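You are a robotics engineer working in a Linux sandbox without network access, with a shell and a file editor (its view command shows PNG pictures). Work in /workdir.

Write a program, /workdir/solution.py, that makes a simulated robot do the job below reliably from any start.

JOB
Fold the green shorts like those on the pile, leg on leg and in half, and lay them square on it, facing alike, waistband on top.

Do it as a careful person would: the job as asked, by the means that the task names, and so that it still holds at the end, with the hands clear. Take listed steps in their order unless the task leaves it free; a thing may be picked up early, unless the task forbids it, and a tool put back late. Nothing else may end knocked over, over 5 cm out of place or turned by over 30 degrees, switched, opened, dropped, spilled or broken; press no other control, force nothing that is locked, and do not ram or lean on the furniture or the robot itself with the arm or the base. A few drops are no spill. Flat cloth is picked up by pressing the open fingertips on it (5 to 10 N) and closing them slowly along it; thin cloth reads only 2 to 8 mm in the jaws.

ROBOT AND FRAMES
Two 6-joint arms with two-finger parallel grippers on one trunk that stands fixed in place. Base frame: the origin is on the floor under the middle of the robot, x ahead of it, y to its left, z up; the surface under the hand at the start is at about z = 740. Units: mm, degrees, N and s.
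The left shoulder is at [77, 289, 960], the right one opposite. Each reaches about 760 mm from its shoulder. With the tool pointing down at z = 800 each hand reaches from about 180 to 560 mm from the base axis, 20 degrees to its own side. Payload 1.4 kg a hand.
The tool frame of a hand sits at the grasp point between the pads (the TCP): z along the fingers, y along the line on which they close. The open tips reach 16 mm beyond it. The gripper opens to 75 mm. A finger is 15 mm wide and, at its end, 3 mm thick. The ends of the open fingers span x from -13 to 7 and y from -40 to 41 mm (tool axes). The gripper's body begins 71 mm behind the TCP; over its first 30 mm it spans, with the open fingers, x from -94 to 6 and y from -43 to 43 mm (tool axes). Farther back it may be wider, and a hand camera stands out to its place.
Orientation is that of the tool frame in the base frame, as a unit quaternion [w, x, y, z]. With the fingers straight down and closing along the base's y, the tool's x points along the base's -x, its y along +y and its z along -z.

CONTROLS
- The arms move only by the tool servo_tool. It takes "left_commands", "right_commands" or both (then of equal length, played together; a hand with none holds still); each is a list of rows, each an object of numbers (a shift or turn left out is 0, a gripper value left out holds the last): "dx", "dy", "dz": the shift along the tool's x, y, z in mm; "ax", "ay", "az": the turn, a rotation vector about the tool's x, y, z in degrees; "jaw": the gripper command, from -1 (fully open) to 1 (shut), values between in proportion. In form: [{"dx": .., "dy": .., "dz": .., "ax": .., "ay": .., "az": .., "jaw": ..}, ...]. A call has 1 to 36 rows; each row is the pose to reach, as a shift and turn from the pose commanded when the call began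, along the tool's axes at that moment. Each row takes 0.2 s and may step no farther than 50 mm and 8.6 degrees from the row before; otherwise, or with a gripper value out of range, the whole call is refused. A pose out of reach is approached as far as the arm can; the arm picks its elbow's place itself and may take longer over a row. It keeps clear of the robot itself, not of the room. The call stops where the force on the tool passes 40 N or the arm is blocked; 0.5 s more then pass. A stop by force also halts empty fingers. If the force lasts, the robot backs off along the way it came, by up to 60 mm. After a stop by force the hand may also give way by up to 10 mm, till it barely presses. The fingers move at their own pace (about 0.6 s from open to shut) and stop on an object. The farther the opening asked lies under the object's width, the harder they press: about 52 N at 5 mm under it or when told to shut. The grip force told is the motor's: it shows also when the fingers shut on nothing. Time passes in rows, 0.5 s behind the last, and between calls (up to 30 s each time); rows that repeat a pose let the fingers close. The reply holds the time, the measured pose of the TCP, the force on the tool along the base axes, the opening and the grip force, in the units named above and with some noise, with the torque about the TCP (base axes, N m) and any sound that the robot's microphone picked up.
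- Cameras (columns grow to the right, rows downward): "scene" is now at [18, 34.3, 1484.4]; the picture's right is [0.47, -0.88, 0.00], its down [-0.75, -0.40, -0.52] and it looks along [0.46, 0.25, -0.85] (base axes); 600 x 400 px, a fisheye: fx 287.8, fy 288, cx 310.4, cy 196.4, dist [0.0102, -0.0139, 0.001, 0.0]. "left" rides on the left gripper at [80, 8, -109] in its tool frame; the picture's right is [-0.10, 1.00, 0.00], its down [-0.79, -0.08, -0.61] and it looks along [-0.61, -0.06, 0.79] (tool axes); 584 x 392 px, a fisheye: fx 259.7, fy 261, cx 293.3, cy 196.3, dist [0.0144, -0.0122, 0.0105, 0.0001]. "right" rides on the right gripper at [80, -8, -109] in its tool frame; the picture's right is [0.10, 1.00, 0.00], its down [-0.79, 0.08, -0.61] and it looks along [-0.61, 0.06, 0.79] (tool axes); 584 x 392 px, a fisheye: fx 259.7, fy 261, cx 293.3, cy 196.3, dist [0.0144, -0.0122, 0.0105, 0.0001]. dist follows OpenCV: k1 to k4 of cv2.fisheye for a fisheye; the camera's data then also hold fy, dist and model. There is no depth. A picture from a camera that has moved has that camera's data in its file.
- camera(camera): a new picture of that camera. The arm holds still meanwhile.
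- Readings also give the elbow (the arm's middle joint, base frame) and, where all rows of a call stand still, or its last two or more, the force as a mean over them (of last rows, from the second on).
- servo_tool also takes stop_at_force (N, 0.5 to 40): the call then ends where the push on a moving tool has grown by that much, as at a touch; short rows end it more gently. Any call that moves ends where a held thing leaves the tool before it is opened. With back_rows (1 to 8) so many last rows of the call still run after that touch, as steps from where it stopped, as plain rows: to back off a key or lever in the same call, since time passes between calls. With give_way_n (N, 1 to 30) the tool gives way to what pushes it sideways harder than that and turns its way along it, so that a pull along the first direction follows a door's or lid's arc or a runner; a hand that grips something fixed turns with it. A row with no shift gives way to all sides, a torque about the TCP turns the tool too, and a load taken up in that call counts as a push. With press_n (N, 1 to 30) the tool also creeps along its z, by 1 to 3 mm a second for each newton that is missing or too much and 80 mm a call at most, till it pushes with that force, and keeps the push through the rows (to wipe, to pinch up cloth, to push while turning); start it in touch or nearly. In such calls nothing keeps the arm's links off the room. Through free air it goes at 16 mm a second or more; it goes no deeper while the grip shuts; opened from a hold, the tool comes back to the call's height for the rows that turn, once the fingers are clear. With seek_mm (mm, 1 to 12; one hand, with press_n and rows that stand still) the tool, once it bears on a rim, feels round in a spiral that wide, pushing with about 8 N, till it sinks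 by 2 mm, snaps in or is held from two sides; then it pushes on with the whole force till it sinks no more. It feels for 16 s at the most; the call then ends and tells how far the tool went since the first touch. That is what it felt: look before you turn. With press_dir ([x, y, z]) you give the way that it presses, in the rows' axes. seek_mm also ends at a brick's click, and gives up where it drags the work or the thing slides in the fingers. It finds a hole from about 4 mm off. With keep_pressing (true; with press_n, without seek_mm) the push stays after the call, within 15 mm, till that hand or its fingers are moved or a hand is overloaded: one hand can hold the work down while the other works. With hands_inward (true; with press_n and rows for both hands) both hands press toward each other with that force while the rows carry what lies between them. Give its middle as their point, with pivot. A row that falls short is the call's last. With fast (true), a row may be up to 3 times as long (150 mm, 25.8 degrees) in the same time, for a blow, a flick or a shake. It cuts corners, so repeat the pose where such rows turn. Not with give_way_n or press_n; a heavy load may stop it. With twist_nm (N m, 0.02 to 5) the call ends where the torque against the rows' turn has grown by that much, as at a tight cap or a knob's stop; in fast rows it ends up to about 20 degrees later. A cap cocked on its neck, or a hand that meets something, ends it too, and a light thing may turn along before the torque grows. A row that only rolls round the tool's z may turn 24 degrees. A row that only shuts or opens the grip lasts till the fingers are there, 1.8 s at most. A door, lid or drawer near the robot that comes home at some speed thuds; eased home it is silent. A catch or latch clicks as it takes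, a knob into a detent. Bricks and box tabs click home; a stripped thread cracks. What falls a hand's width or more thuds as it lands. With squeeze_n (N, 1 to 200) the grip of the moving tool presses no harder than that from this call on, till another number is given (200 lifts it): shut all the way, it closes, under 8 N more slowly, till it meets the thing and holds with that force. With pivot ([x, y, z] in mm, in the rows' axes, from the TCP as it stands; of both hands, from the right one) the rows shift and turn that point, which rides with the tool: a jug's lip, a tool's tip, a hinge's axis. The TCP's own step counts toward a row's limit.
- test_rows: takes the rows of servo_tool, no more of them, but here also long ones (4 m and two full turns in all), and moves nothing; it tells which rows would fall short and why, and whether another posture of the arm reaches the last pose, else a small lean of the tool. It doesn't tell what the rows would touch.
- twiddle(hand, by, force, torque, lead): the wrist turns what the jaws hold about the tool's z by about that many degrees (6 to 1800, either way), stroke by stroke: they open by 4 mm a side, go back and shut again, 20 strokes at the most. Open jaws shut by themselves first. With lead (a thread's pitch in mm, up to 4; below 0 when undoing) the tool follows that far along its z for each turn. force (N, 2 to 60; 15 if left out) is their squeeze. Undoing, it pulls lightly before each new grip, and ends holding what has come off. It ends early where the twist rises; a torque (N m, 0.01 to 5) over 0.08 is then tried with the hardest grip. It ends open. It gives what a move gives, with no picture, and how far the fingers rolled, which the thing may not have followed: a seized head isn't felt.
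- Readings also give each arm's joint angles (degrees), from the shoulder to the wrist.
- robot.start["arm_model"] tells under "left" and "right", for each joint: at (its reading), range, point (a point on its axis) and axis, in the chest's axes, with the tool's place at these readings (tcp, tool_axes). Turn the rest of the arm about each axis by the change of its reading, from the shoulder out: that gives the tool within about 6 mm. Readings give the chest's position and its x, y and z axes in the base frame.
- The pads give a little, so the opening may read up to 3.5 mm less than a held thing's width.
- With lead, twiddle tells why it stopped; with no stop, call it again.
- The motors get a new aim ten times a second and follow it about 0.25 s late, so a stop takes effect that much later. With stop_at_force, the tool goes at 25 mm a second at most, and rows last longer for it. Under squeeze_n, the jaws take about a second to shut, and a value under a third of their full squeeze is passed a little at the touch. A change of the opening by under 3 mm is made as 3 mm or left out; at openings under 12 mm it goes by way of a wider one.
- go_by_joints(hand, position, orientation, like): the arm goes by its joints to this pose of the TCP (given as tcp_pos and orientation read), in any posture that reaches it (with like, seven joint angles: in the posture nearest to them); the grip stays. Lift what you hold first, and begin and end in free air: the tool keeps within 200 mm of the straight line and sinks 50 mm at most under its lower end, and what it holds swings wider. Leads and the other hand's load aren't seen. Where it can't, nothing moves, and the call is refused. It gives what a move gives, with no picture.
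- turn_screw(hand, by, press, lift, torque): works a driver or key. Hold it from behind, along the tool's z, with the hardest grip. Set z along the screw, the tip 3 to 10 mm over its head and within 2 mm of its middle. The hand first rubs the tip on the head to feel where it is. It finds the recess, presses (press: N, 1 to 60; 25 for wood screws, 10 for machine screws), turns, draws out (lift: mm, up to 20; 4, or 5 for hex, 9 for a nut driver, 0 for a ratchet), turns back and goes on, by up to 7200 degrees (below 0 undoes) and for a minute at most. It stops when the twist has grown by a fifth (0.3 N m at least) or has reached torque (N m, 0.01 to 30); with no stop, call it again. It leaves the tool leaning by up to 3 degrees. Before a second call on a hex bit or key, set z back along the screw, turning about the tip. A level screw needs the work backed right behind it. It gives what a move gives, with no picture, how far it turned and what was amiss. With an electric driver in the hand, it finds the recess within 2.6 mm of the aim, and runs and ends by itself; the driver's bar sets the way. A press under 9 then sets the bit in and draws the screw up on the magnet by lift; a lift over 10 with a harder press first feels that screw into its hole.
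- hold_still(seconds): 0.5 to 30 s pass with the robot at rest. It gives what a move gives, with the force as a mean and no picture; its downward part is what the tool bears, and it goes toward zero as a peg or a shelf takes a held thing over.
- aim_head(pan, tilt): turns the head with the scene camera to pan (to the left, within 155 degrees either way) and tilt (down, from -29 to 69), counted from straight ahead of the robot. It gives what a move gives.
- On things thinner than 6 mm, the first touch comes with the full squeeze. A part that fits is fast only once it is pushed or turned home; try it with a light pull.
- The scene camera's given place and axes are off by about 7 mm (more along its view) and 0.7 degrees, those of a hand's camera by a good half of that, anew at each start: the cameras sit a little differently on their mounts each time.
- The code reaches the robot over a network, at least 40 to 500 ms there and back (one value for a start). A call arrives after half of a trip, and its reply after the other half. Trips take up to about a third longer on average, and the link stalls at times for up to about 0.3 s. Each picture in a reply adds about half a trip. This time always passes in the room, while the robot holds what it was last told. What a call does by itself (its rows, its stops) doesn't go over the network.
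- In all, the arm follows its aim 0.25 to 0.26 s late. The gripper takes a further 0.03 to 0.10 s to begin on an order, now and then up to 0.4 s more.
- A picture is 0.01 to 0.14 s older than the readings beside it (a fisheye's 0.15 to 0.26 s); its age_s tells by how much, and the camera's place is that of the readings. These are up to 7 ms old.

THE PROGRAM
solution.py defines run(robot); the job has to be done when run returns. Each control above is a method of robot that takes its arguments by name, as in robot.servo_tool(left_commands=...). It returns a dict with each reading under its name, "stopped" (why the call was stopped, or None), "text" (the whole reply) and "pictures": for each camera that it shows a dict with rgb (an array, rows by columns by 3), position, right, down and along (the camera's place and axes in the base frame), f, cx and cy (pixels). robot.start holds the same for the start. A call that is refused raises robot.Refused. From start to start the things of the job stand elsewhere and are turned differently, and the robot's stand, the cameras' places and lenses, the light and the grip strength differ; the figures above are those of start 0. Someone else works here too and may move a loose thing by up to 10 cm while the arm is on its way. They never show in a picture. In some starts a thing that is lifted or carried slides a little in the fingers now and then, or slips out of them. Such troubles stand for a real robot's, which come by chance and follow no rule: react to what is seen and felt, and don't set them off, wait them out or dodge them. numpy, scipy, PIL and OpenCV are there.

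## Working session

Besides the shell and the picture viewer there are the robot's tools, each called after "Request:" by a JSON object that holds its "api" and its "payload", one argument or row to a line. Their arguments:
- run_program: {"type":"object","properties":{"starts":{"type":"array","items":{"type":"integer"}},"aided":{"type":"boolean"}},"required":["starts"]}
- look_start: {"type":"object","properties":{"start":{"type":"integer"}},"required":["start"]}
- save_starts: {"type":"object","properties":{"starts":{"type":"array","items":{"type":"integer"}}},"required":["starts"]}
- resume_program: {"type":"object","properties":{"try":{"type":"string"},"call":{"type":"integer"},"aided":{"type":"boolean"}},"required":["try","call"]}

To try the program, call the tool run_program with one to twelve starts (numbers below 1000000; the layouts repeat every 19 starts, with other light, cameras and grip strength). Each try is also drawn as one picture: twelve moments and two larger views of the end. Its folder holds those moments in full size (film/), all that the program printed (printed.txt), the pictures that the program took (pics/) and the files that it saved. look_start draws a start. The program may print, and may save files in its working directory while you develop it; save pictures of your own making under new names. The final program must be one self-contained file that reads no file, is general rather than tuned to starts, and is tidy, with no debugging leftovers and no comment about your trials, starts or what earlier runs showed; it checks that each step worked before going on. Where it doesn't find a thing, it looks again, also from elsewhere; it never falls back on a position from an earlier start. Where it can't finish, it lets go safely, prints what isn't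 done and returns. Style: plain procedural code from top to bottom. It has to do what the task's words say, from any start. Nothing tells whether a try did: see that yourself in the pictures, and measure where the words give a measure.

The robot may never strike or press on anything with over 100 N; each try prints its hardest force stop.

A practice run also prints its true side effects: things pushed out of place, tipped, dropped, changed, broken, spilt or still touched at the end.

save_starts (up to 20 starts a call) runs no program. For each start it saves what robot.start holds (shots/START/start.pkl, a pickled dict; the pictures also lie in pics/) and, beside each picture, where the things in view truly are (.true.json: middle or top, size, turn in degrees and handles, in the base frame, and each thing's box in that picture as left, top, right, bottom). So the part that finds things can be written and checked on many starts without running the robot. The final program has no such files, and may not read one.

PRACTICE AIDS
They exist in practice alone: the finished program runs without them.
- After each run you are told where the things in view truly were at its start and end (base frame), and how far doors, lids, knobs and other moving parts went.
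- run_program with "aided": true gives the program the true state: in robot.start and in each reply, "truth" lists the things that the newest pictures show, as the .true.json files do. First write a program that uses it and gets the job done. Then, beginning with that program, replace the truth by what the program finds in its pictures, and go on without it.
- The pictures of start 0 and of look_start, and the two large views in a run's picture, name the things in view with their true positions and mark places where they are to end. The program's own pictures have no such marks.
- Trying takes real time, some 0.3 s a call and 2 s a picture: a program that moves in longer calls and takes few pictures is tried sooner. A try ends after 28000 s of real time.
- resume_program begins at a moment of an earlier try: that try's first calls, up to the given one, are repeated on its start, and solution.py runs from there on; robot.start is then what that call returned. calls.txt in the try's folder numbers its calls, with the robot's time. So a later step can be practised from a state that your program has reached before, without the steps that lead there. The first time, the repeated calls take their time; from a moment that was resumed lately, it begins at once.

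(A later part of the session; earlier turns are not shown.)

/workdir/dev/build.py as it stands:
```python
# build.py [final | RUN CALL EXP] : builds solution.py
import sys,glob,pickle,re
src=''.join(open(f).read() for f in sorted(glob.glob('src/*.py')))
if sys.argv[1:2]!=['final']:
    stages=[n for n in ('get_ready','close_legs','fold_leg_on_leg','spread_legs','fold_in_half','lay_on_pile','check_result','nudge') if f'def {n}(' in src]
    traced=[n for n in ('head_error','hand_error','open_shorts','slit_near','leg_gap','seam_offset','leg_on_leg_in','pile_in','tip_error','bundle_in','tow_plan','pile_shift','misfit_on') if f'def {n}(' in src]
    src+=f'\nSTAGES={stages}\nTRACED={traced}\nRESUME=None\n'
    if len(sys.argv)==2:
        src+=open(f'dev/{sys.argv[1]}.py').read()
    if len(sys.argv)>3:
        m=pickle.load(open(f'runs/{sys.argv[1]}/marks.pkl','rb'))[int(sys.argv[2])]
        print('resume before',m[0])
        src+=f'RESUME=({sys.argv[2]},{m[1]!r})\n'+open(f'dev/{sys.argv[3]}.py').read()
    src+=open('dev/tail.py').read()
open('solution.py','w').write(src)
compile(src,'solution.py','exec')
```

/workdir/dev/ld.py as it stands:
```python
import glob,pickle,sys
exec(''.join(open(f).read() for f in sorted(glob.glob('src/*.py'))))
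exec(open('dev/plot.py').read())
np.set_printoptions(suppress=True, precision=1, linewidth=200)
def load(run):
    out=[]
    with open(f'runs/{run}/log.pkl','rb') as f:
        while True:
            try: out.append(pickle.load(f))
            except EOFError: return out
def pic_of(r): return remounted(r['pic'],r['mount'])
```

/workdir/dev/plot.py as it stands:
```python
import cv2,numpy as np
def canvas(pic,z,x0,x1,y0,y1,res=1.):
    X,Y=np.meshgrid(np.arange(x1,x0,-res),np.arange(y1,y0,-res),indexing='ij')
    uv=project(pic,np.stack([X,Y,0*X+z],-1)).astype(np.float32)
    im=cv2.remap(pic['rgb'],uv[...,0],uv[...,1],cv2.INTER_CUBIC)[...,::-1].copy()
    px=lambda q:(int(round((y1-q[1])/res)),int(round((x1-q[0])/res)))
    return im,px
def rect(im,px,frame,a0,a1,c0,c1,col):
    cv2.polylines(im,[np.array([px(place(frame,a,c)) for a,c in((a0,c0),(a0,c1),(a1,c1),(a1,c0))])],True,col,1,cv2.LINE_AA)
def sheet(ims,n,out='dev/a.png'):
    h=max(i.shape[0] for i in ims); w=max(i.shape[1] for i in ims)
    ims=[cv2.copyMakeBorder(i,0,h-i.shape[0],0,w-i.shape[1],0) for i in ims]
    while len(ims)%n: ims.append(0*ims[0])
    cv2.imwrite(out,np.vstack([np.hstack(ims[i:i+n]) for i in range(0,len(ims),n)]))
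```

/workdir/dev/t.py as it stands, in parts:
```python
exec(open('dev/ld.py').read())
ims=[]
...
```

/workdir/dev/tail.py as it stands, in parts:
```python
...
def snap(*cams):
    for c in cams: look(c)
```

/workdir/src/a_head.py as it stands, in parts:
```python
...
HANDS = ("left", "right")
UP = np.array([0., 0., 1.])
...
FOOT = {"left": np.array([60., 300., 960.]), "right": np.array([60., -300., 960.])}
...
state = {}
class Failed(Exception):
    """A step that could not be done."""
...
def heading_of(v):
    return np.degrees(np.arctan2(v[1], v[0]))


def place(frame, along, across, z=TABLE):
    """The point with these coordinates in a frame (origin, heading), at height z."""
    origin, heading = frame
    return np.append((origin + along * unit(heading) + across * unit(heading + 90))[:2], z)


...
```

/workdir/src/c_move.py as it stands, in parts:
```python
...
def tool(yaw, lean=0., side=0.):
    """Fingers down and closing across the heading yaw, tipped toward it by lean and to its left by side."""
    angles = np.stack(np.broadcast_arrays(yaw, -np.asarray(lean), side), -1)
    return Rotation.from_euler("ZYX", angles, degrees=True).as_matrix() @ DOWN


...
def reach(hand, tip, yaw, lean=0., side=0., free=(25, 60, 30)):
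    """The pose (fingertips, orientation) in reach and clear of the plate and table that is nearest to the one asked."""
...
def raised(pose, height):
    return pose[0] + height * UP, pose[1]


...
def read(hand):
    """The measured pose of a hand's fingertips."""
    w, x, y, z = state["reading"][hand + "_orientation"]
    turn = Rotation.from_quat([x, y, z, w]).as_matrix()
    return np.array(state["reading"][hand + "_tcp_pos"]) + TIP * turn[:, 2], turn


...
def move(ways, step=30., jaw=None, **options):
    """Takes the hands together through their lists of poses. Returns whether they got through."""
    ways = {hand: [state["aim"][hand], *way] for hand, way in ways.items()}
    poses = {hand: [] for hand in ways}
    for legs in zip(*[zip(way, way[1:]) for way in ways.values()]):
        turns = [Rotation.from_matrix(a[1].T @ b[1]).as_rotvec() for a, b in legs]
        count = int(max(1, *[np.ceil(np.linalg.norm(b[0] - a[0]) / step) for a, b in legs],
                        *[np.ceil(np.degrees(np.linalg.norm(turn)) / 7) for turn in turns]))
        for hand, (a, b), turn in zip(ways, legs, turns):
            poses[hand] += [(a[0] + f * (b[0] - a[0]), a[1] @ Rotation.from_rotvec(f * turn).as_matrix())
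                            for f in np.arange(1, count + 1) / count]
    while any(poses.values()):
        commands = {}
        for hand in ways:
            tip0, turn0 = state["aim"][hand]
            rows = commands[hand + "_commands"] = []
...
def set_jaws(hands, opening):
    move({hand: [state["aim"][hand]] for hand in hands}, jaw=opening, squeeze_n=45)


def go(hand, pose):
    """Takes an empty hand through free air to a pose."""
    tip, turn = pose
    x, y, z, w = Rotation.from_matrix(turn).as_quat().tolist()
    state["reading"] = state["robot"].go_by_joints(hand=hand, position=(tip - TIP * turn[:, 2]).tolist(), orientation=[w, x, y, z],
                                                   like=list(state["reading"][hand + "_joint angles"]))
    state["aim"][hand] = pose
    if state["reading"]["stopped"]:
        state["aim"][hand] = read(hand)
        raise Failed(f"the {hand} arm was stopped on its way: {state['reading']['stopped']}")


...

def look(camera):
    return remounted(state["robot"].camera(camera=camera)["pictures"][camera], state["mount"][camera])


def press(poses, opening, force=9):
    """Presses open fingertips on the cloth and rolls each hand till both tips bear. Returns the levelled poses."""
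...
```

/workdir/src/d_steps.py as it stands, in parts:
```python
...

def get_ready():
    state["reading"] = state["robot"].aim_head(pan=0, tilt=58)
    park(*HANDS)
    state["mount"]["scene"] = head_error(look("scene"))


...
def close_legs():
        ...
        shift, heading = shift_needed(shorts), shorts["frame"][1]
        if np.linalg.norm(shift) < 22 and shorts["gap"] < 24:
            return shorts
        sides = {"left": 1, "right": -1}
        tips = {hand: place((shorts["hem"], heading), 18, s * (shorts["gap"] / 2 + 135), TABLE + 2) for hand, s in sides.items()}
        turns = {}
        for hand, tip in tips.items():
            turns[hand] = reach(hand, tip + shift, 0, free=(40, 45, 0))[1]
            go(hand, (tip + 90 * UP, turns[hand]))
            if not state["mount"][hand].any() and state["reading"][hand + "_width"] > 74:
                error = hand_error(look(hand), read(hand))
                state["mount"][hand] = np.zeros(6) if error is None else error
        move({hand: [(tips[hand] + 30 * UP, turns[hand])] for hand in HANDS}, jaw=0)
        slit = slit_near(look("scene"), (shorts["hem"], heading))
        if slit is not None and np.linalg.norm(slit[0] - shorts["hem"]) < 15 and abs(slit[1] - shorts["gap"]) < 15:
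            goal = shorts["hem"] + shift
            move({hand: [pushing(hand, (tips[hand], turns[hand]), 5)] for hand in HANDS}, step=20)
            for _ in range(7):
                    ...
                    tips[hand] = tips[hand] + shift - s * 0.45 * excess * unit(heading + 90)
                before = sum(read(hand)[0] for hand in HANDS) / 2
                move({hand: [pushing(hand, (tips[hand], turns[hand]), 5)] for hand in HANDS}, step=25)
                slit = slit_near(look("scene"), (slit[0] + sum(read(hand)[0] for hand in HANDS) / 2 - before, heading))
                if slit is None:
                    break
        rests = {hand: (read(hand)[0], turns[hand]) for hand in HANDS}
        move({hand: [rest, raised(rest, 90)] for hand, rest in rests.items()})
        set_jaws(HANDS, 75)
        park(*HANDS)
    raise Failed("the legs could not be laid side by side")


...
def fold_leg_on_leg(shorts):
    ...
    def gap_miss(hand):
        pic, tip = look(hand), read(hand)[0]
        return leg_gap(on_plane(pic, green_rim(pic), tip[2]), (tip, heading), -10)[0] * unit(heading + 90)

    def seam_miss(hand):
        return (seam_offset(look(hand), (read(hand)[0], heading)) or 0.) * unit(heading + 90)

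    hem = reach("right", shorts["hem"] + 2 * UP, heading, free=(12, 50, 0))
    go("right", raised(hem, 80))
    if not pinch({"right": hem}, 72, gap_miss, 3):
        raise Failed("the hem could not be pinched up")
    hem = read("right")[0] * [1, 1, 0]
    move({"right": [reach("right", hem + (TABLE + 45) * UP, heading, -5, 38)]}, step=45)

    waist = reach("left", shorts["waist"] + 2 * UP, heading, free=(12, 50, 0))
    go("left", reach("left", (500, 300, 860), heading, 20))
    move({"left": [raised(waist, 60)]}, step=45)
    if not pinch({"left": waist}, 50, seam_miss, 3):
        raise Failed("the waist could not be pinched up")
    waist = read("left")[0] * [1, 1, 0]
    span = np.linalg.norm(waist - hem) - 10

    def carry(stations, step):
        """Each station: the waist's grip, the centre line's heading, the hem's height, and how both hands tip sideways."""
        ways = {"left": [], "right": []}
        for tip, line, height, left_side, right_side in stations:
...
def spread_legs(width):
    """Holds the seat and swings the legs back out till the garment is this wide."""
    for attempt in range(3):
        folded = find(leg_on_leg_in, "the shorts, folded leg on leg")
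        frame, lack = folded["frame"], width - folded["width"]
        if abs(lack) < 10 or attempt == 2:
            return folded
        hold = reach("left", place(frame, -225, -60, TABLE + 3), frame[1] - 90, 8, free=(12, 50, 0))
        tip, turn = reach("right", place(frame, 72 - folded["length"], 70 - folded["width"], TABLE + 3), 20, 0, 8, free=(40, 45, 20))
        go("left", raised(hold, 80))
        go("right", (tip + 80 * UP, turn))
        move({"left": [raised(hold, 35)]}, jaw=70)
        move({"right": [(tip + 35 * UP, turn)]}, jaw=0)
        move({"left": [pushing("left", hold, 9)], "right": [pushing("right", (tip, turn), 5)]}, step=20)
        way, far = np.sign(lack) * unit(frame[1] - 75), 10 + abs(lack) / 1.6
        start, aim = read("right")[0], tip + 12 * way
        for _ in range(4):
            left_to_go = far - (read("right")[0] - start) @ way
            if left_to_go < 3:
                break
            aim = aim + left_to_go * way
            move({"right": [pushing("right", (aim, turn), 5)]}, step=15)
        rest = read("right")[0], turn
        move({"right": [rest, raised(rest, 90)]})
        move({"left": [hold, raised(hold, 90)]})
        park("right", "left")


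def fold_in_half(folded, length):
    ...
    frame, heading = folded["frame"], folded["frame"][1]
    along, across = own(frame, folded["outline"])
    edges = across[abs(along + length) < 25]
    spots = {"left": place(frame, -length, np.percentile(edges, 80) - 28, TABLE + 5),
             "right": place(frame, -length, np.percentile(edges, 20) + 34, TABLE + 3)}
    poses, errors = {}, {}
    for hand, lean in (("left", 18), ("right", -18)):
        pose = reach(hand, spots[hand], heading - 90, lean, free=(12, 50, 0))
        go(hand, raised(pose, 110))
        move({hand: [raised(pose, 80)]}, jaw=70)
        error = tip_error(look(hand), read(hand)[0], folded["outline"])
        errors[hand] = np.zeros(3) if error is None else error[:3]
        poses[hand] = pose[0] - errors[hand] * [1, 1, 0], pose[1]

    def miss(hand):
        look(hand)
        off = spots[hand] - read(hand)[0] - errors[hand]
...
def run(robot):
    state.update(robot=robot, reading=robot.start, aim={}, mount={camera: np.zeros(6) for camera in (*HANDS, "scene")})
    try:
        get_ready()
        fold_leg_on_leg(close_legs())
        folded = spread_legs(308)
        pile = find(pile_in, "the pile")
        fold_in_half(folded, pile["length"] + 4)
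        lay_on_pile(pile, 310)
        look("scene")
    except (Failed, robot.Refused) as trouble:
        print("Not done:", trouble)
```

View /workdir/dev/a.png

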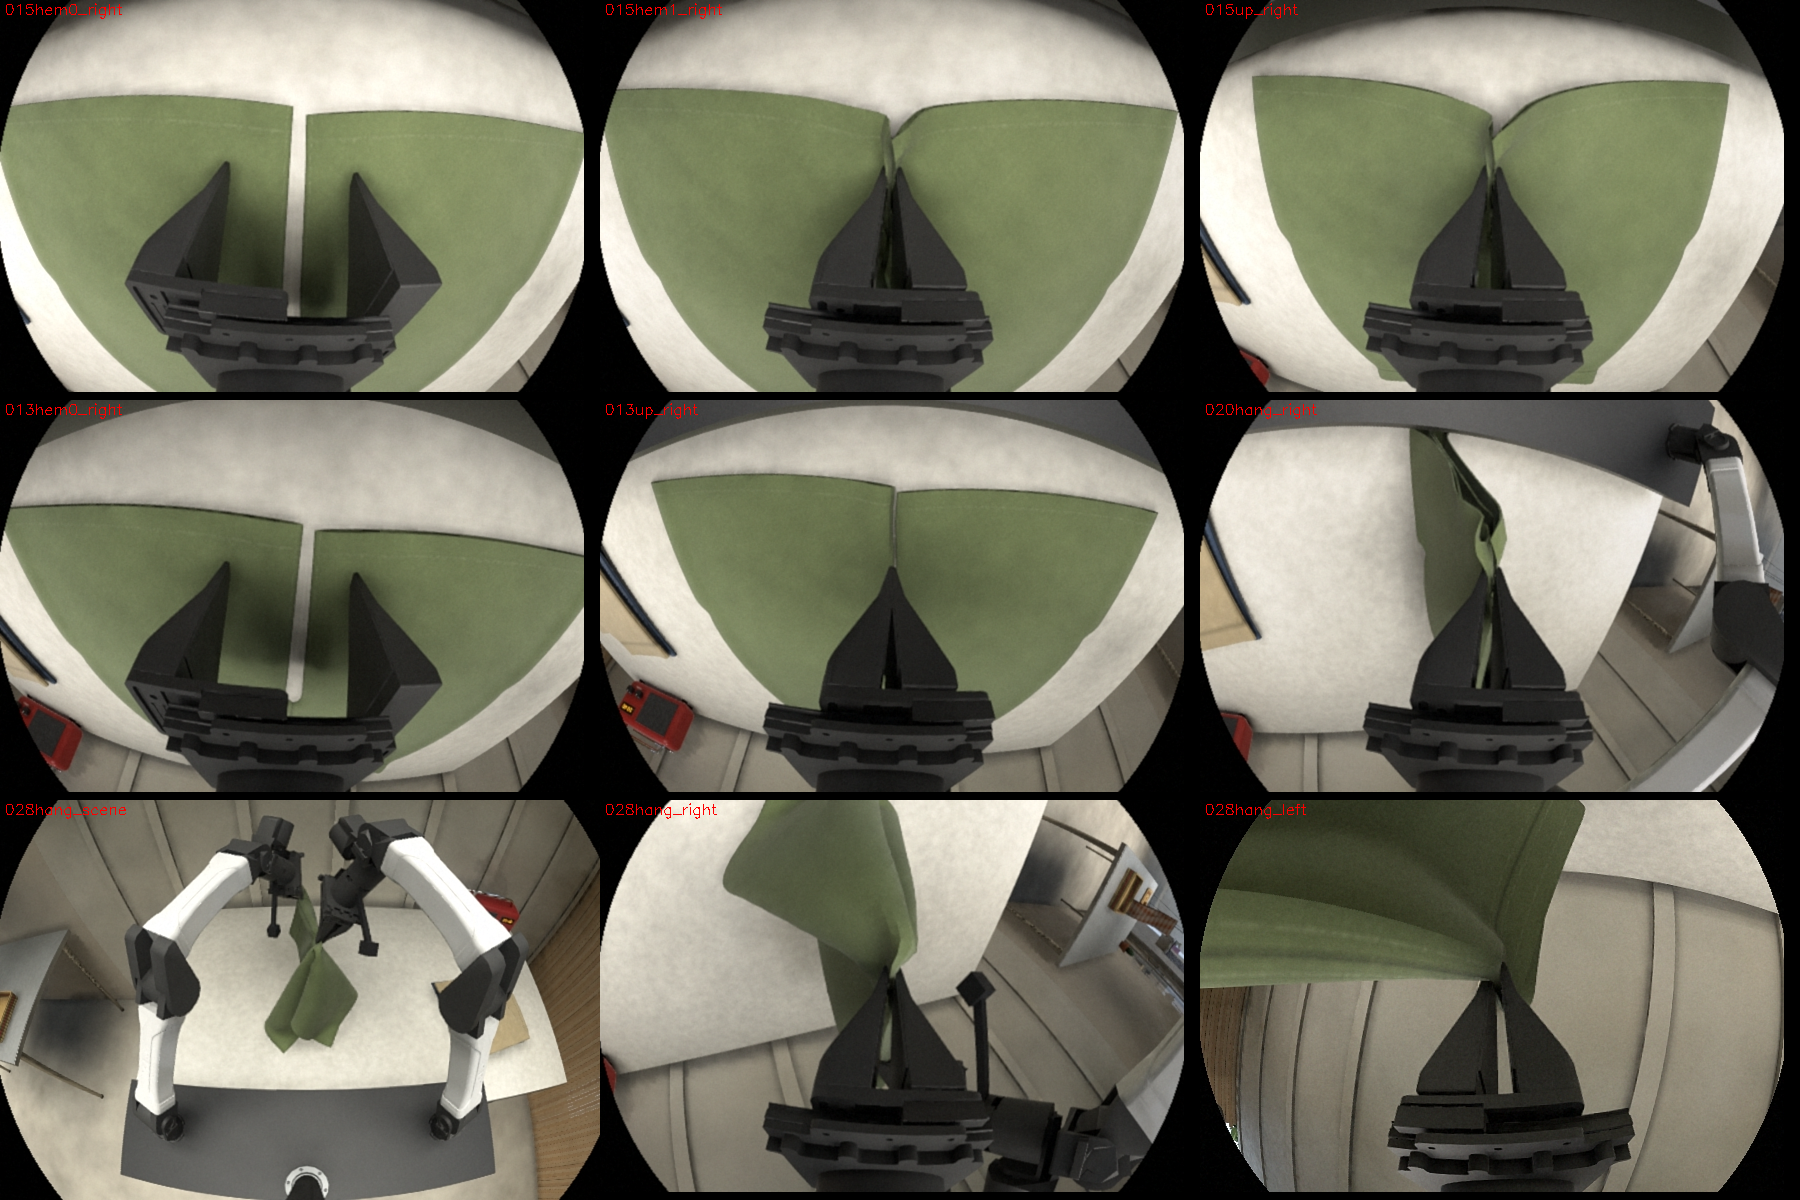

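```bash
cd /workdir && cat > dev/x1.py <<'EOF'
def resumed():
    for w in (60,48,36,24,12,0):
        move({"right":[state["aim"]["right"]]},jaw=w)
        snap("right")
    p,R=read("right")
    move({"right": [(p+5*UP,R),(p+100*UP,R)]}, step=45)
    snap("right")
EOF
python3 dev/build.py 036_start8 29 x1
```

```text
resume before fold_leg_on_leg
```

Request:
{"api": "resume_program", "payload": {
  "try": "036_start8",
  "call": 29,
  "aided": true
}}

```text
start 8: the program ran to its end; ended at 50 s after 14 calls; force stops 2, the hardest at 42 N; side effects: none; picture: runs/037_start8/film.png
truly, at the start (base frame, mm): green shorts middle [532.0, 133.0, 743.0], its own corners (two of the hem, then the upper outer ends) [[308.0, 460.0, 746.0], [281.0, -173.0, 746.0], [765.0, -75.0, 747.0], [781.0, 317.0, 751.0]], the middle of its top edge [774.0, 123.0, 742.0], 100% lying open
truly, at the end (base frame, mm): green shorts middle [443.0, 122.0, 742.0], its own corners (two of the hem, then the upper outer ends) [[204.0, 419.0, 743.0], [191.0, -165.0, 743.0], [678.0, -81.0, 745.0], [685.0, 313.0, 750.0]], the middle of its top edge [688.0, 118.0, 742.0], 100% lying open; folded beige shorts middle [445.0, -494.0, 764.0], turned -88.0 degrees; folded blue shorts middle [438.0, -497.0, 748.0], turned -91.0 degrees
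  30 servo t=38.5 [3s] R [ 281 -359  772] [-57 -32 -12] F=[1 1 4] M=-0.17 w=60.4 g=0  TEXT stops so far: 2, the hardest at 42 N
  31 look#0 right
        TRUTH green shorts {'centre': [443, 122, 742], 'top_z': 757, 'own_corners': [[204, 419, 743], [191, -165, 743], [678, -81, 745], [685, 313, 750]], 'neck': [688, 118, 742]}
        TRUTH folded beige shorts {'centre': [446, -494, 762], 'yaw': -89}
        TRUTH folded blue shorts {'centre': [438, -497, 748], 'yaw': -91}
  32 servo t=40.4 [3s] R [ 280 -360  771] [-57 -31 -13] F=[0 0 2] M=-0.09 w=48.4 g=0  TEXT stops so far: 2, the hardest at 42 N
  33 look#1 right
        TRUTH folded beige shorts {'centre': [446, -494, 763], 'yaw': -88}
  34 servo t=42.1 [2s] R [ 278 -362  771] [-57 -31 -14] F=[-1  1  1] M=-0.01 w=36.0 g=0  TEXT stops so far: 2, the hardest at 42 N
  35 look#2 right
        TRUTH folded beige shorts {'centre': [446, -494, 764], 'yaw': -88}
  36 servo t=43.9 [1s] R [ 278 -364  771] [-57 -31 -14] F=[ 1 -1  1] M=0.01 w=24.0 g=0  TEXT stops so far: 2, the hardest at 42 N
  37 look#3 right
  38 servo t=45.5 [1s] R [ 277 -364  771] [-57 -31 -14] F=[ 0 -1  1] M=0.01 w=12.0 g=0  TEXT stops so far: 2, the hardest at 42 N
  39 look#4 right
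  40 servo t=47.2 [1s] R [ 275 -363  768] [-58 -31 -14] F=[1 0 0] M=-0.02 w=0.0 g=30  TEXT stops so far: 2, the hardest at 42 N
  41 look#5 right
  42 servo t=49.7 [2s] R [ 126 -534  837] [-90 -33 -29] F=[0 2 0] M=-0.00 w=0.0 g=30  TEXT right hand out of reach, approached as far as the arm can: row 6 (row 6: joint 4 at its end (1 is at the shoulder); short by 31.0 mm and 3.0 degrees) stops so far: 2, the hardest at 42 N
  43 look#6 right
        TRUTH folded beige shorts {'centre': [445, -494, 764], 'yaw': -88}
```

```bash
cd /workdir && cat runs/036_start8/calls.txt | cut -c1-100 | tr '\n' ';'; echo; cat runs/037_start8/calls.txt | cut -c1-100| tr '\n' ';'; echo; head -40 runs/035_start8/calls.txt | cut -c1-100| tr '\n' ';'; grep -n "^RESUME" runs/037_start8/solution.py | cut -c1-100
```

```text
1 1.6 s aim_head;2 3.8 s go_by_joints;3 6.2 s go_by_joints;4 6.5 s camera;5 6.9 s camera;6 9.1 s go_by_joints;7 9.4 s camera;8 12.0 s go_by_joints;9 12.3 s camera;10 13.7 s servo_tool;11 14.0 s camera;12 15.8 s servo_tool;13 17.4 s servo_tool;14 17.8 s camera;15 19.0 s servo_tool;16 19.3 s camera;17 21.1 s servo_tool;18 22.5 s servo_tool;19 24.6 s go_by_joints;20 27.0 s go_by_joints;21 27.4 s camera;22 30.1 s go_by_joints;23 31.4 s servo_tool;24 33.2 s servo_tool;25 34.2 s servo_tool;26 35.2 s servo_tool;27 36.4 s servo_tool;28 37.4 s servo_tool;29 37.8 s camera;30 40.5 s servo_tool;31 40.9 s camera;32 42.2 s servo_tool;33 44.3 s servo_tool;34 44.6 s camera;35 45.0 s camera;36 46.6 s servo_tool;37 47.0 s camera;38 47.5 s camera;
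1 1.6 s aim_head;2 3.8 s go_by_joints;3 6.2 s go_by_joints;4 6.5 s camera;5 6.9 s camera;6 9.1 s go_by_joints;7 9.4 s camera;8 12.0 s go_by_joints;9 12.3 s camera;10 13.7 s servo_tool;11 14.0 s camera;12 15.8 s servo_tool;13 17.4 s servo_tool;14 17.8 s camera;15 19.0 s servo_tool;16 19.3 s camera;17 21.1 s servo_tool;18 22.5 s servo_tool;19 24.6 s go_by_joints;20 27.0 s go_by_joints;21 27.4 s camera;22 29.4 s go_by_joints;23 30.7 s servo_tool;24 32.6 s servo_tool;25 33.7 s servo_tool;26 34.7 s servo_tool;27 35.8 s servo_tool;28 36.8 s servo_tool;29 37.1 s camera;30 38.5 s servo_tool;31 38.8 s camera;32 40.4 s servo_tool;33 40.7 s camera;34 42.1 s servo_tool;35 42.5 s camera;36 43.9 s servo_tool;37 44.1 s camera;38 45.5 s servo_tool;39 45.8 s camera;40 47.2 s servo_tool;41 47.5 s camera;42 49.7 s servo_tool;43 50.0 s camera;
1 1.6 s aim_head;2 3.8 s go_by_joints;3 6.2 s go_by_joints;4 6.5 s camera;5 6.9 s camera;6 9.1 s go_by_joints;7 9.4 s camera;8 12.0 s go_by_joints;9 12.3 s camera;10 13.7 s servo_tool;11 14.0 s camera;12 15.8 s servo_tool;13 17.4 s servo_tool;14 17.8 s camera;15 19.0 s servo_tool;16 19.3 s camera;17 21.1 s servo_tool;18 22.5 s servo_tool;19 24.6 s go_by_joints;20 27.0 s go_by_joints;21 27.4 s camera;22 30.3 s go_by_joints;23 31.7 s servo_tool;24 33.4 s servo_tool;25 34.4 s servo_tool;26 35.4 s servo_tool;27 36.4 s servo_tool;28 36.7 s camera;29 38.1 s servo_tool;30 39.3 s servo_tool;31 41.2 s servo_tool;32 42.2 s servo_tool;33 43.2 s servo_tool;34 43.6 s camera;35 46.6 s servo_tool;36 47.9 s servo_tool;37 49.8 s servo_tool;38 51.8 s go_by_joints;39 53.9 s servo_tool;40 55.1 s servo_tool;746:RESUME=None
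747:RESUME=(29,b"\x80\x04\x95\n\x03\x00\x00\x00\x00\x00\x00]\x94}\x94(\x8c\x03aim\x94}\x94(\x8c\x04l
```

View /workdir/runs/037_start8/film.png

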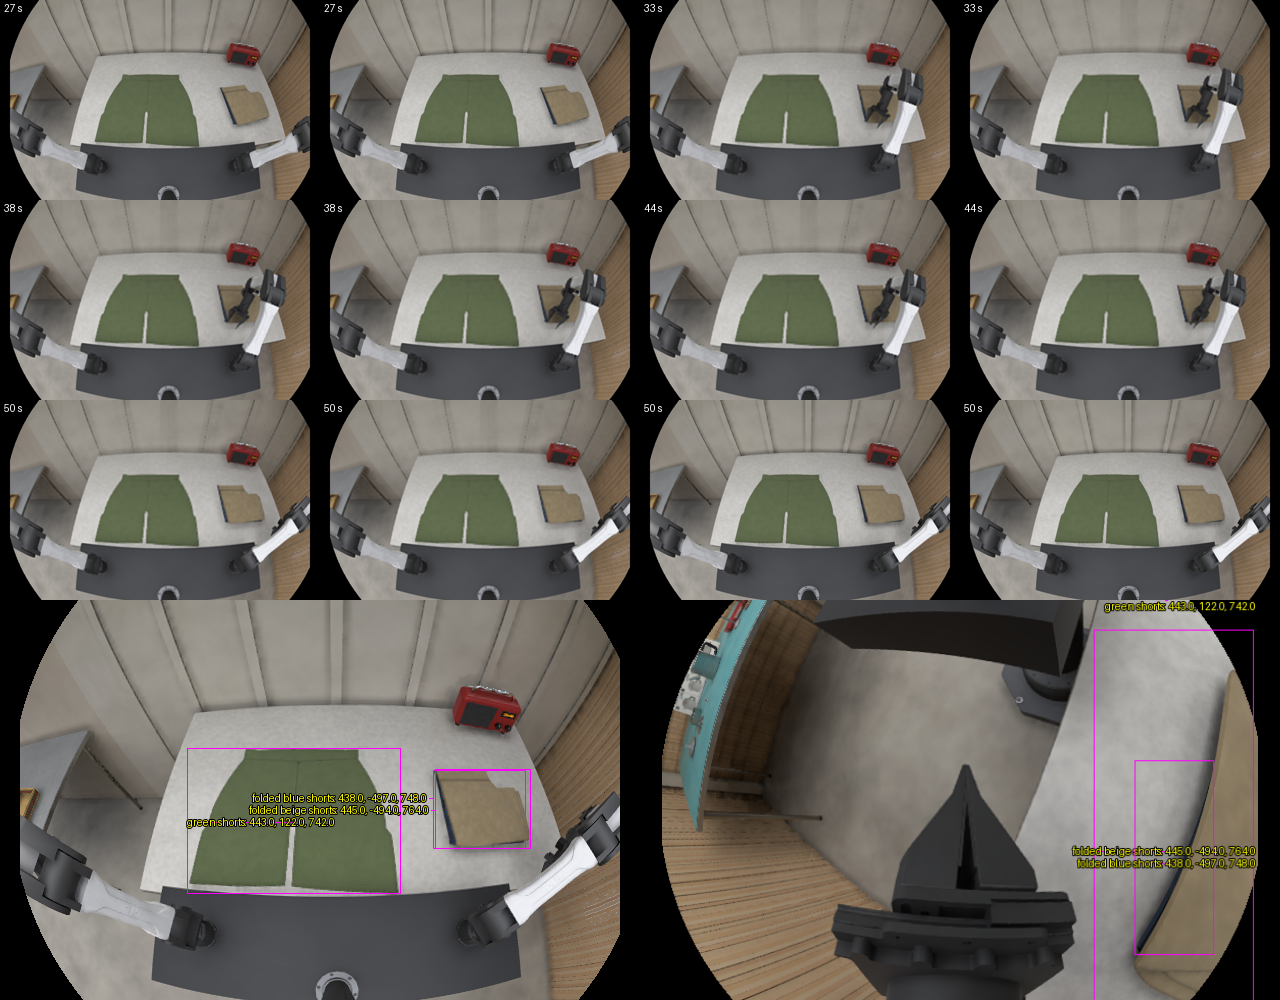

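```bash
cd /workdir && cat > solution.py <<'EOF'
def run(robot):
    print(robot.start["text"]); print(robot.start["stopped"])
EOF
```

```text
(no output)
```

Request:
{"api": "resume_program", "payload": {
  "try": "037_start8",
  "call": 22
}}

```text
start 8: the program ran to its end; ended at 30 s after 0 calls; force stops 1, the hardest at 40 N; side effects: none; picture: runs/038_start8/film.png
truly, at the start (base frame, mm): green shorts middle [532.0, 133.0, 743.0], its own corners (two of the hem, then the upper outer ends) [[308.0, 460.0, 746.0], [281.0, -173.0, 746.0], [765.0, -75.0, 747.0], [781.0, 317.0, 751.0]], the middle of its top edge [774.0, 123.0, 742.0], 100% lying open
truly, at the end (base frame, mm): green shorts middle [443.0, 122.0, 742.0], its own corners (two of the hem, then the upper outer ends) [[204.0, 419.0, 743.0], [191.0, -165.0, 743.0], [678.0, -81.0, 745.0], [685.0, 313.0, 750.0]], the middle of its top edge [688.0, 118.0, 742.0], 100% lying open; folded beige shorts middle [446.0, -494.0, 764.0], turned -89.0 degrees; folded blue shorts middle [438.0, -497.0, 748.0], turned -92.0 degrees
clock: 29.4
left_tcp_pos: [90.0, 591.1, 1015.8]
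left_orientation: [0.001, -0.609, 0.793, 0.007]
left_force: [0.8, 1.5, 0.9]
left_moment: [0.03, 0.0, 0.02]
left_width: 75.2
left_grip_force: 0.1
left_joint angles: [-82.7, 14.1, 0.0, 80.4, 84.8, 90.4, -7.7]
left_elbow: [71.1, 384.1, 1216.1]
right_tcp_pos: [299.4, -364.7, 810.6]
right_orientation: [-0.374, 0.416, 0.828, -0.036]
right_force: [1.4, 0.0, -1.9]
right_moment: [-0.01, 0.01, -0.04]
right_width: 71.2
right_grip_force: 0.0
right_joint angles: [-20.8, 55.9, 0.0, 84.6, 83.7, 89.7, 32.4]
right_elbow: [283.0, -385.2, 1108.0]
chest position: [0.1, 0.1, 960.1]
chest axes: [[1.0, 0.0002, 0.0], [-0.0002, 1.0, 0.0], [0.0, 0.0, 1.0]]
head pan, tilt: [-0.1, 58.1]
stops so far: 1, the hardest at 40 N
stopped (right hand): the force on the tool passed its limit at 40 N (the readings are from after the stop); the commanded pose is now the measured one
stopped (right hand): the force on the tool passed its limit at 40 N (the readings are from after the stop); the commanded pose is now the measured one
```

```bash
cd /workdir && python3 - <<'EOF'
p='src/c_move.py'; s=open(p).read()
a=s.index('def go(hand'); b=s.index('def look(')
s=s[:a]+'''def swing(poses, jaw=None):
    """Takes empty hands to these poses, each on an arc round its arm's foot."""
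    ways = {}
    for hand, pose in poses.items():
        ends = []
        for tip, turn in (state["aim"][hand], pose):
            azimuth = heading_of(tip - FOOT[hand])
            ends.append((np.array([azimuth, np.linalg.norm((tip - FOOT[hand])[:2]), tip[2]]), tool(azimuth).T @ turn))
        (start, first), (end, last) = ends
        twist = Rotation.from_matrix(first.T @ last).as_rotvec()
        count = int(abs(end[0] - start[0]) / 12) + 1
        ways[hand] = [(place((FOOT[hand], azimuth), radius, 0, z), tool(azimuth) @ first @ Rotation.from_rotvec(f * twist).as_matrix())
                      for f in np.linspace(0, 1, count + 1)[1:] for azimuth, radius, z in [start + f * (end - start)]]
    count = max(map(len, ways.values()))
    if not move({hand: way + way[-1:] * (count - len(way)) for hand, way in ways.items()}, step=48, jaw=jaw):
        raise Failed("an arm was held up on its way")


def park(*hands):
    """Swings the hands, opened, out of the head camera's view."""
    swing({hand: (np.array([90., s * 590, 1000.]), tool(s * 75.)) for hand, s in zip(HANDS, (1, -1)) if hand in hands}, jaw=75)


'''+s[b:]
s=s.replace("np.degrees(np.linalg.norm(turn)) / 7)","np.degrees(np.linalg.norm(turn)) / 8)")
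open(p,'w').write(s)
p='src/d_steps.py'; s=open(p).read()
s=s.replace('''            go(hand, (tip + 90 * UP, turns[hand]))
            if not''','''        swing({hand: (tips[hand] + 90 * UP, turns[hand]) for hand in HANDS})
        for hand in HANDS:
            if not''')
s=s.replace('''        set_jaws(HANDS, 75)
        park''','''        park''')
s=s.replace('go("right", raised(hem, 80))','swing({"right": raised(hem, 80)})')
s=s.replace('''    go("left", reach("left", (500, 300, 860), heading, 20))
    move({"left": [raised(waist, 60)]}, step=45)
''','''    swing({"left": raised(waist, 60)})
''')
s=s.replace('''        go("left", raised(hold, 80))
        go("right", (tip + 80 * UP, turn))
''','''        swing({"left": raised(hold, 80), "right": (tip + 80 * UP, turn)})
''')
s=s.replace("go(hand, raised(pose, 110))","swing({hand: raised(pose, 110)})")
s=s.replace("aim={}, mount=","mount=").replace('''    try:
        get_ready()''','''    state["aim"] = {hand: read(hand) for hand in HANDS}
    try:
        get_ready()''')
open(p,'w').write(s)
EOF
grep -n "go(" src/*.py | grep -v let_go
cat > dev/x1.py <<'EOF'
def resumed(shorts):
    heading = shorts["frame"][1]
    hem = reach("right", shorts["hem"] + 2 * UP + [0, 15, 0], heading, free=(12, 50, 0))
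    swing({"right": raised(hem, 80)})
    move({"right":[raised(hem,25)]},jaw=72)
    poses=press({"right":hem},72)
    snap("right")
    for w in (60,48,36,24,12,0):
        move({"right":[state["aim"]["right"]]},jaw=w)
        snap("right")
    p,R=read("right")
    move({"right": [(p+5*UP,R),(p+100*UP,R)]}, step=45)
    snap("right")
EOF
python3 dev/build.py 035_start8 21 x1
```

```text
resume before fold_leg_on_leg
```

Request:
{"api": "resume_program", "payload": {
  "try": "035_start8",
  "call": 21,
  "aided": true
}}

```text
start 8: the program ran to its end; ended at 55 s after 22 calls; force stops 0; side effects: porch shorts is still touched; picture: runs/039_start8/film.png
truly, at the start (base frame, mm): green shorts middle [532.0, 133.0, 743.0], its own corners (two of the hem, then the upper outer ends) [[308.0, 460.0, 746.0], [281.0, -173.0, 746.0], [765.0, -75.0, 747.0], [781.0, 317.0, 751.0]], the middle of its top edge [774.0, 123.0, 742.0], 100% lying open
truly, at the end (base frame, mm): green shorts middle [431.0, 131.0, 749.0], its own corners (two of the hem, then the upper outer ends) [[186.0, 385.0, 744.0], [153.0, -88.0, 745.0], [646.0, -78.0, 746.0], [675.0, 312.0, 750.0]], the middle of its top edge [683.0, 117.0, 742.0], 91% lying open
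rvo t=38.0 [7s] R [260 140 748] [-2 -9  2] F=[ 2  1 12] M=-0.33 w=71.6 g=0  
  26 servo t=39.0 [7s] R [260 140 747] [ -2 -10   4] F=[ 3  1 11] M=-0.28 w=71.6 g=0  
  27 servo t=40.1 [8s] R [260 140 748] [-2 -9  5] F=[ 3  2 12] M=0.47 w=72.0 g=0  
  28 servo t=41.1 [6s] R [260 139 747] [-2 -9  5] F=[-2 -2 11] M=0.19 w=72.0 g=0  
  29 look#0 right
        TRUTH green shorts {'centre': [443, 122, 742], 'top_z': 757, 'own_corners': [[203, 418, 743], [191, -165, 743], [678, -81, 745], [685, 313, 750]], 'neck': [688, 118, 742]}
  30 servo t=43.0 [9s] R [260 139 747] [-2 -9  5] F=[-1 -1 10] M=0.06 w=58.8 g=2  
  31 look#1 right
        TRUTH green shorts {'centre': [443, 122, 742], 'top_z': 757, 'own_corners': [[200, 412, 744], [189, -159, 743], [677, -81, 745], [684, 314, 750]], 'neck': [688, 118, 742]}
  32 servo t=44.9 [8s] R [259 139 747] [-2 -9  5] F=[ 0 -1 11] M=0.05 w=47.2 g=2  
  33 look#2 right
        TRUTH green shorts {'centre': [442, 122, 742], 'top_z': 757, 'own_corners': [[196, 406, 745], [186, -153, 744], [675, -81, 745], [682, 314, 750]], 'neck': [688, 118, 742]}
  34 servo t=46.8 [8s] R [260 139 747] [-2 -9  5] F=[-1 -1 11] M=0.03 w=35.2 g=2  
  35 look#3 right
        TRUTH green shorts {'centre': [441, 122, 742], 'top_z': 757, 'own_corners': [[193, 398, 745], [183, -146, 744], [673, -81, 745], [680, 314, 750]], 'neck': [688, 118, 742]}
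  36 servo t=48.6 [8s] R [259 139 747] [-2 -9  5] F=[ 0  0 12] M=0.07 w=23.6 g=2  
  37 look#4 right
        TRUTH green shorts {'centre': [440, 122, 743], 'top_z': 765, 'own_corners': [[189, 390, 745], [180, -138, 744], [671, -81, 745], [678, 313, 750]], 'neck': [688, 118, 742]}
  38 servo t=50.2 [8s] R [260 139 747] [-2 -9  5] F=[ 0 -1 12] M=0.09 w=12.0 g=9  
  39 look#5 right
        TRUTH green shorts {'centre': [438, 122, 743], 'top_z': 768, 'own_corners': [[186, 384, 745], [177, -131, 744], [669, -81, 745], [675, 313, 750]], 'neck': [687, 118, 742]}
  40 servo t=51.9 [10s] R [259 138 747] [-2 -9  4] F=[-1 -2 11] M=0.00 w=2.4 g=53  
  41 look#6 right
        TRUTH green shorts {'centre': [438, 123, 743], 'top_z': 769, 'own_corners': [[186, 384, 745], [176, -128, 745], [668, -81, 745], [675, 313, 750]], 'neck': [687, 118, 742]}
  42 servo t=54.2 [12s] R [259 136 835] [ -2 -10   4] F=[-1 -3 -1] M=-0.06 w=2.4 g=53  
  43 look#7 right
        TRUTH green shorts {'centre': [431, 131, 749], 'top_z': 847, 'own_corners': [[186, 385, 744], [153, -88, 745], [646, -78, 746], [675, 312, 750]], 'neck': [683, 117, 742]}
```

```bash
cd /workdir && cat > dev/hz.py <<'EOF'
# hz.py RUN ncols idx.. : zoom on the fingertips in hand pictures
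exec(open('dev/ld.py').read())
ims=[]
for run in sys.argv[1].split(','):
    L=load(run)
    for i in [int(a) for a in sys.argv[3:]] or [i for i,r in enumerate(L) if r['cam']!='scene']:
        r=L[i]; n=int(sys.argv[2]); w=1900//n
        im=cv2.resize(r['pic']['rgb'][50:290,175:415,::-1],(w,w),interpolation=cv2.INTER_CUBIC)
        im=(255*(im/255.)**0.7).astype(np.uint8)
        cv2.putText(im,f"{run[:3]} #{i} w={r['reading'][r['cam']+'_width']}",(4,14),0,0.5,(0,0,255),1); ims.append(im)
sheet(ims,n)
EOF
python3 dev/hz.py 039_start8 4; head -4 runs/039_start8/printed.txt
```

```text
  22 servo t=33.8 [6s] R [263 148 824] [-2 -8  2] F=[-2 -4 -1] M=-0.11 w=75.2 g=0  
  23 servo t=35.1 [2s] R [259 141 771] [ -2 -10   0] F=[ 0 -1  1] M=0.00 w=72.0 g=0  
  24 servo t=36.9 [9s] R [262 140 749] [-2 -9  0] F=[ 0 -1 10] M=-0.24 w=71.6 g=0  
  25 servo t=38.0 [7s] R [260 140 748] [-2 -9  2] F=[ 2  1 12] M=-0.33 w=71.6 g=0  
```

View /workdir/dev/a.png

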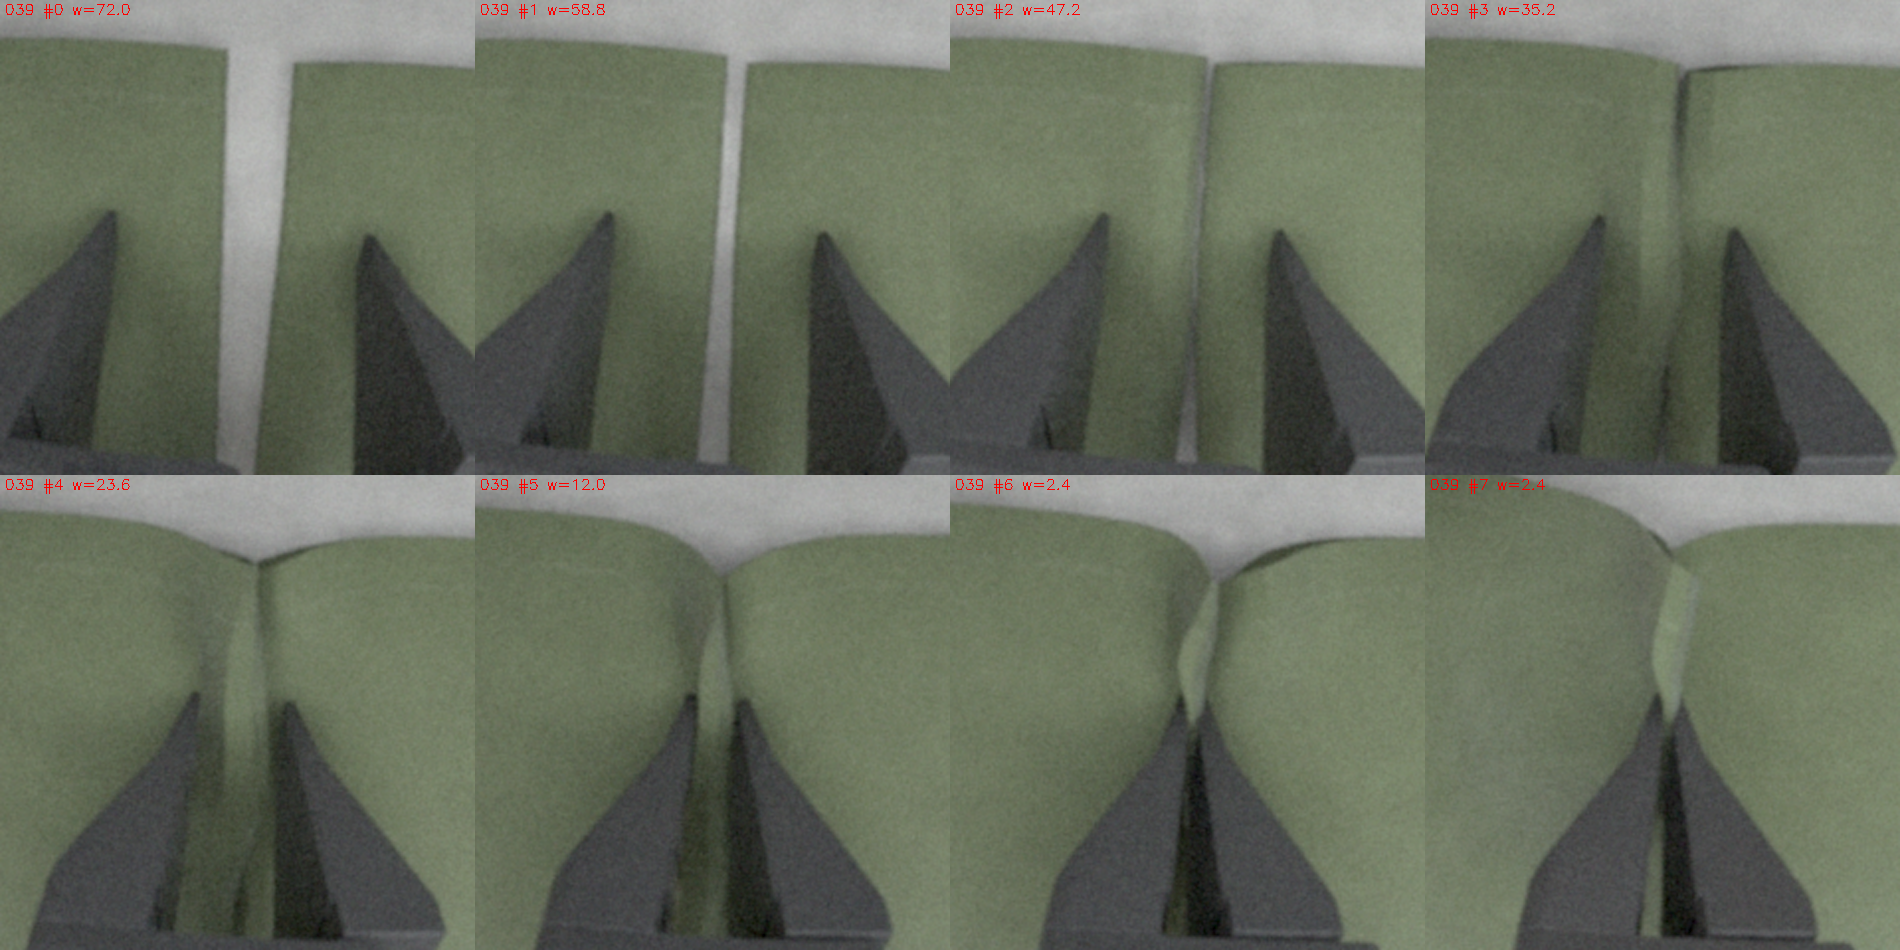

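```bash
cd /workdir && cat > dev/x1.py <<'EOF'
def resumed():
    move({"right":[state["aim"]["right"]]},jaw=0,squeeze_n=7)
    snap("right")
    p,R=read("right")
    move({"right": [(p+5*UP,R),(p+100*UP,R)]}, step=45)
    snap("right")
EOF
python3 dev/build.py 039_start8 39 x1
```

```text
resume before fold_leg_on_leg
```

Request:
{"api": "resume_program", "payload": {
  "try": "039_start8",
  "call": 39,
  "aided": true
}}

```text
start 8: the program ran to its end; ended at 55 s after 4 calls; force stops 0; side effects: porch shorts is still touched; picture: runs/040_start8/film.png
truly, at the start (base frame, mm): green shorts middle [532.0, 133.0, 743.0], its own corners (two of the hem, then the upper outer ends) [[308.0, 460.0, 746.0], [281.0, -173.0, 746.0], [765.0, -75.0, 747.0], [781.0, 317.0, 751.0]], the middle of its top edge [774.0, 123.0, 742.0], 100% lying open
truly, at the end (base frame, mm): green shorts middle [431.0, 130.0, 749.0], its own corners (two of the hem, then the upper outer ends) [[186.0, 385.0, 744.0], [154.0, -93.0, 744.0], [647.0, -79.0, 745.0], [675.0, 312.0, 750.0]], the middle of its top edge [683.0, 117.0, 742.0], 91% lying open
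  40 servo t=51.7 [5s] R [259 139 747] [-2 -9  5] F=[-1  0 12] M=0.06 w=12.0 g=9  
  41 look#0 right
        TRUTH green shorts {'centre': [438, 122, 743], 'top_z': 768, 'own_corners': [[186, 384, 745], [177, -131, 744], [669, -81, 745], [675, 313, 750]], 'neck': [687, 118, 742]}
  42 servo t=54.1 [10s] R [260 138 835] [ -2 -10   4] F=[ 0 -1 -1] M=-0.04 w=11.6 g=8  
  43 look#1 right
        TRUTH green shorts {'centre': [431, 130, 749], 'top_z': 843, 'own_corners': [[186, 385, 744], [154, -93, 744], [647, -79, 745], [675, 312, 750]], 'neck': [683, 117, 742]}
```

```bash
cd /workdir && cat > dev/x1.py <<'EOF'
def resumed():
    move({"right":[state["aim"]["right"]]},jaw=58)
    snap("right")
    p,R=read("right"); aim=state["aim"]["right"]
    move({"right": [(p+25*UP,R)]}, step=45)
    move({"right": [(p+25*UP+[0,4,0],R)]}, jaw=75)
    move({"right": [(aim[0]+[0,4,0],aim[1])]}, step=15)
    snap("right")
    set_jaws(["right"],0)
    snap("right")
    move({"right": [(p+5*UP,R),(p+100*UP,R)]}, step=45)
    snap("right")
EOF
python3 dev/build.py 039_start8 29 x1
```

```text
resume before fold_leg_on_leg
```

Request:
{"api": "resume_program", "payload": {
  "try": "039_start8",
  "call": 29,
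  "aided": true
}}

```text
start 8: the program ran to its end; ended at 54 s after 10 calls; force stops 0; side effects: porch shorts is still touched; picture: runs/041_start8/film.png
truly, at the start (base frame, mm): green shorts middle [532.0, 133.0, 743.0], its own corners (two of the hem, then the upper outer ends) [[308.0, 460.0, 746.0], [281.0, -173.0, 746.0], [765.0, -75.0, 747.0], [781.0, 317.0, 751.0]], the middle of its top edge [774.0, 123.0, 742.0], 100% lying open
truly, at the end (base frame, mm): green shorts middle [422.0, 121.0, 755.0], its own corners (two of the hem, then the upper outer ends) [[155.0, 334.0, 750.0], [152.0, -85.0, 749.0], [645.0, -78.0, 746.0], [647.0, 312.0, 751.0]], the middle of its top edge [675.0, 118.0, 742.0], 87% lying open
  30 servo t=43.0 [9s] R [259 139 747] [-2 -9  5] F=[ 0 -1 10] M=0.04 w=56.8 g=1  
  31 look#0 right
        TRUTH green shorts {'centre': [443, 122, 742], 'top_z': 757, 'own_corners': [[199, 411, 744], [188, -158, 744], [676, -81, 745], [684, 314, 750]], 'neck': [688, 118, 742]}
  32 servo t=44.9 [7s] R [258 135 761] [ -2 -10   3] F=[-1 -2  0] M=-0.03 w=56.4 g=0  
  33 servo t=46.5 [2s] R [260 142 769] [ -2 -10   4] F=[-1 -2  0] M=-0.00 w=75.2 g=0  
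  34 servo t=48.3 [5s] R [262 139 747] [-2 -9  4] F=[ 1 -1 11] M=-0.31 w=74.8 g=0  
  35 look#1 right
  36 servo t=51.7 [20s] R [262 145 747] [-2 -9  5] F=[-2 -3 11] M=0.04 w=3.6 g=53  
  37 look#2 right
        TRUTH green shorts {'centre': [437, 123, 743], 'top_z': 773, 'own_corners': [[183, 378, 746], [173, -117, 747], [666, -80, 745], [673, 313, 750]], 'neck': [688, 118, 742]}
  38 servo t=53.9 [10s] R [261 138 834] [ -2 -10   4] F=[-1 -1 -2] M=-0.02 w=3.6 g=53  
  39 look#3 right
        TRUTH green shorts {'centre': [422, 121, 755], 'top_z': 851, 'own_corners': [[155, 334, 750], [152, -85, 749], [645, -78, 746], [647, 312, 751]], 'neck': [675, 118, 742]}
```

```bash
cd /workdir && python3 dev/hz.py 040_start8,041_start8 4
```

```text
(no output)
```

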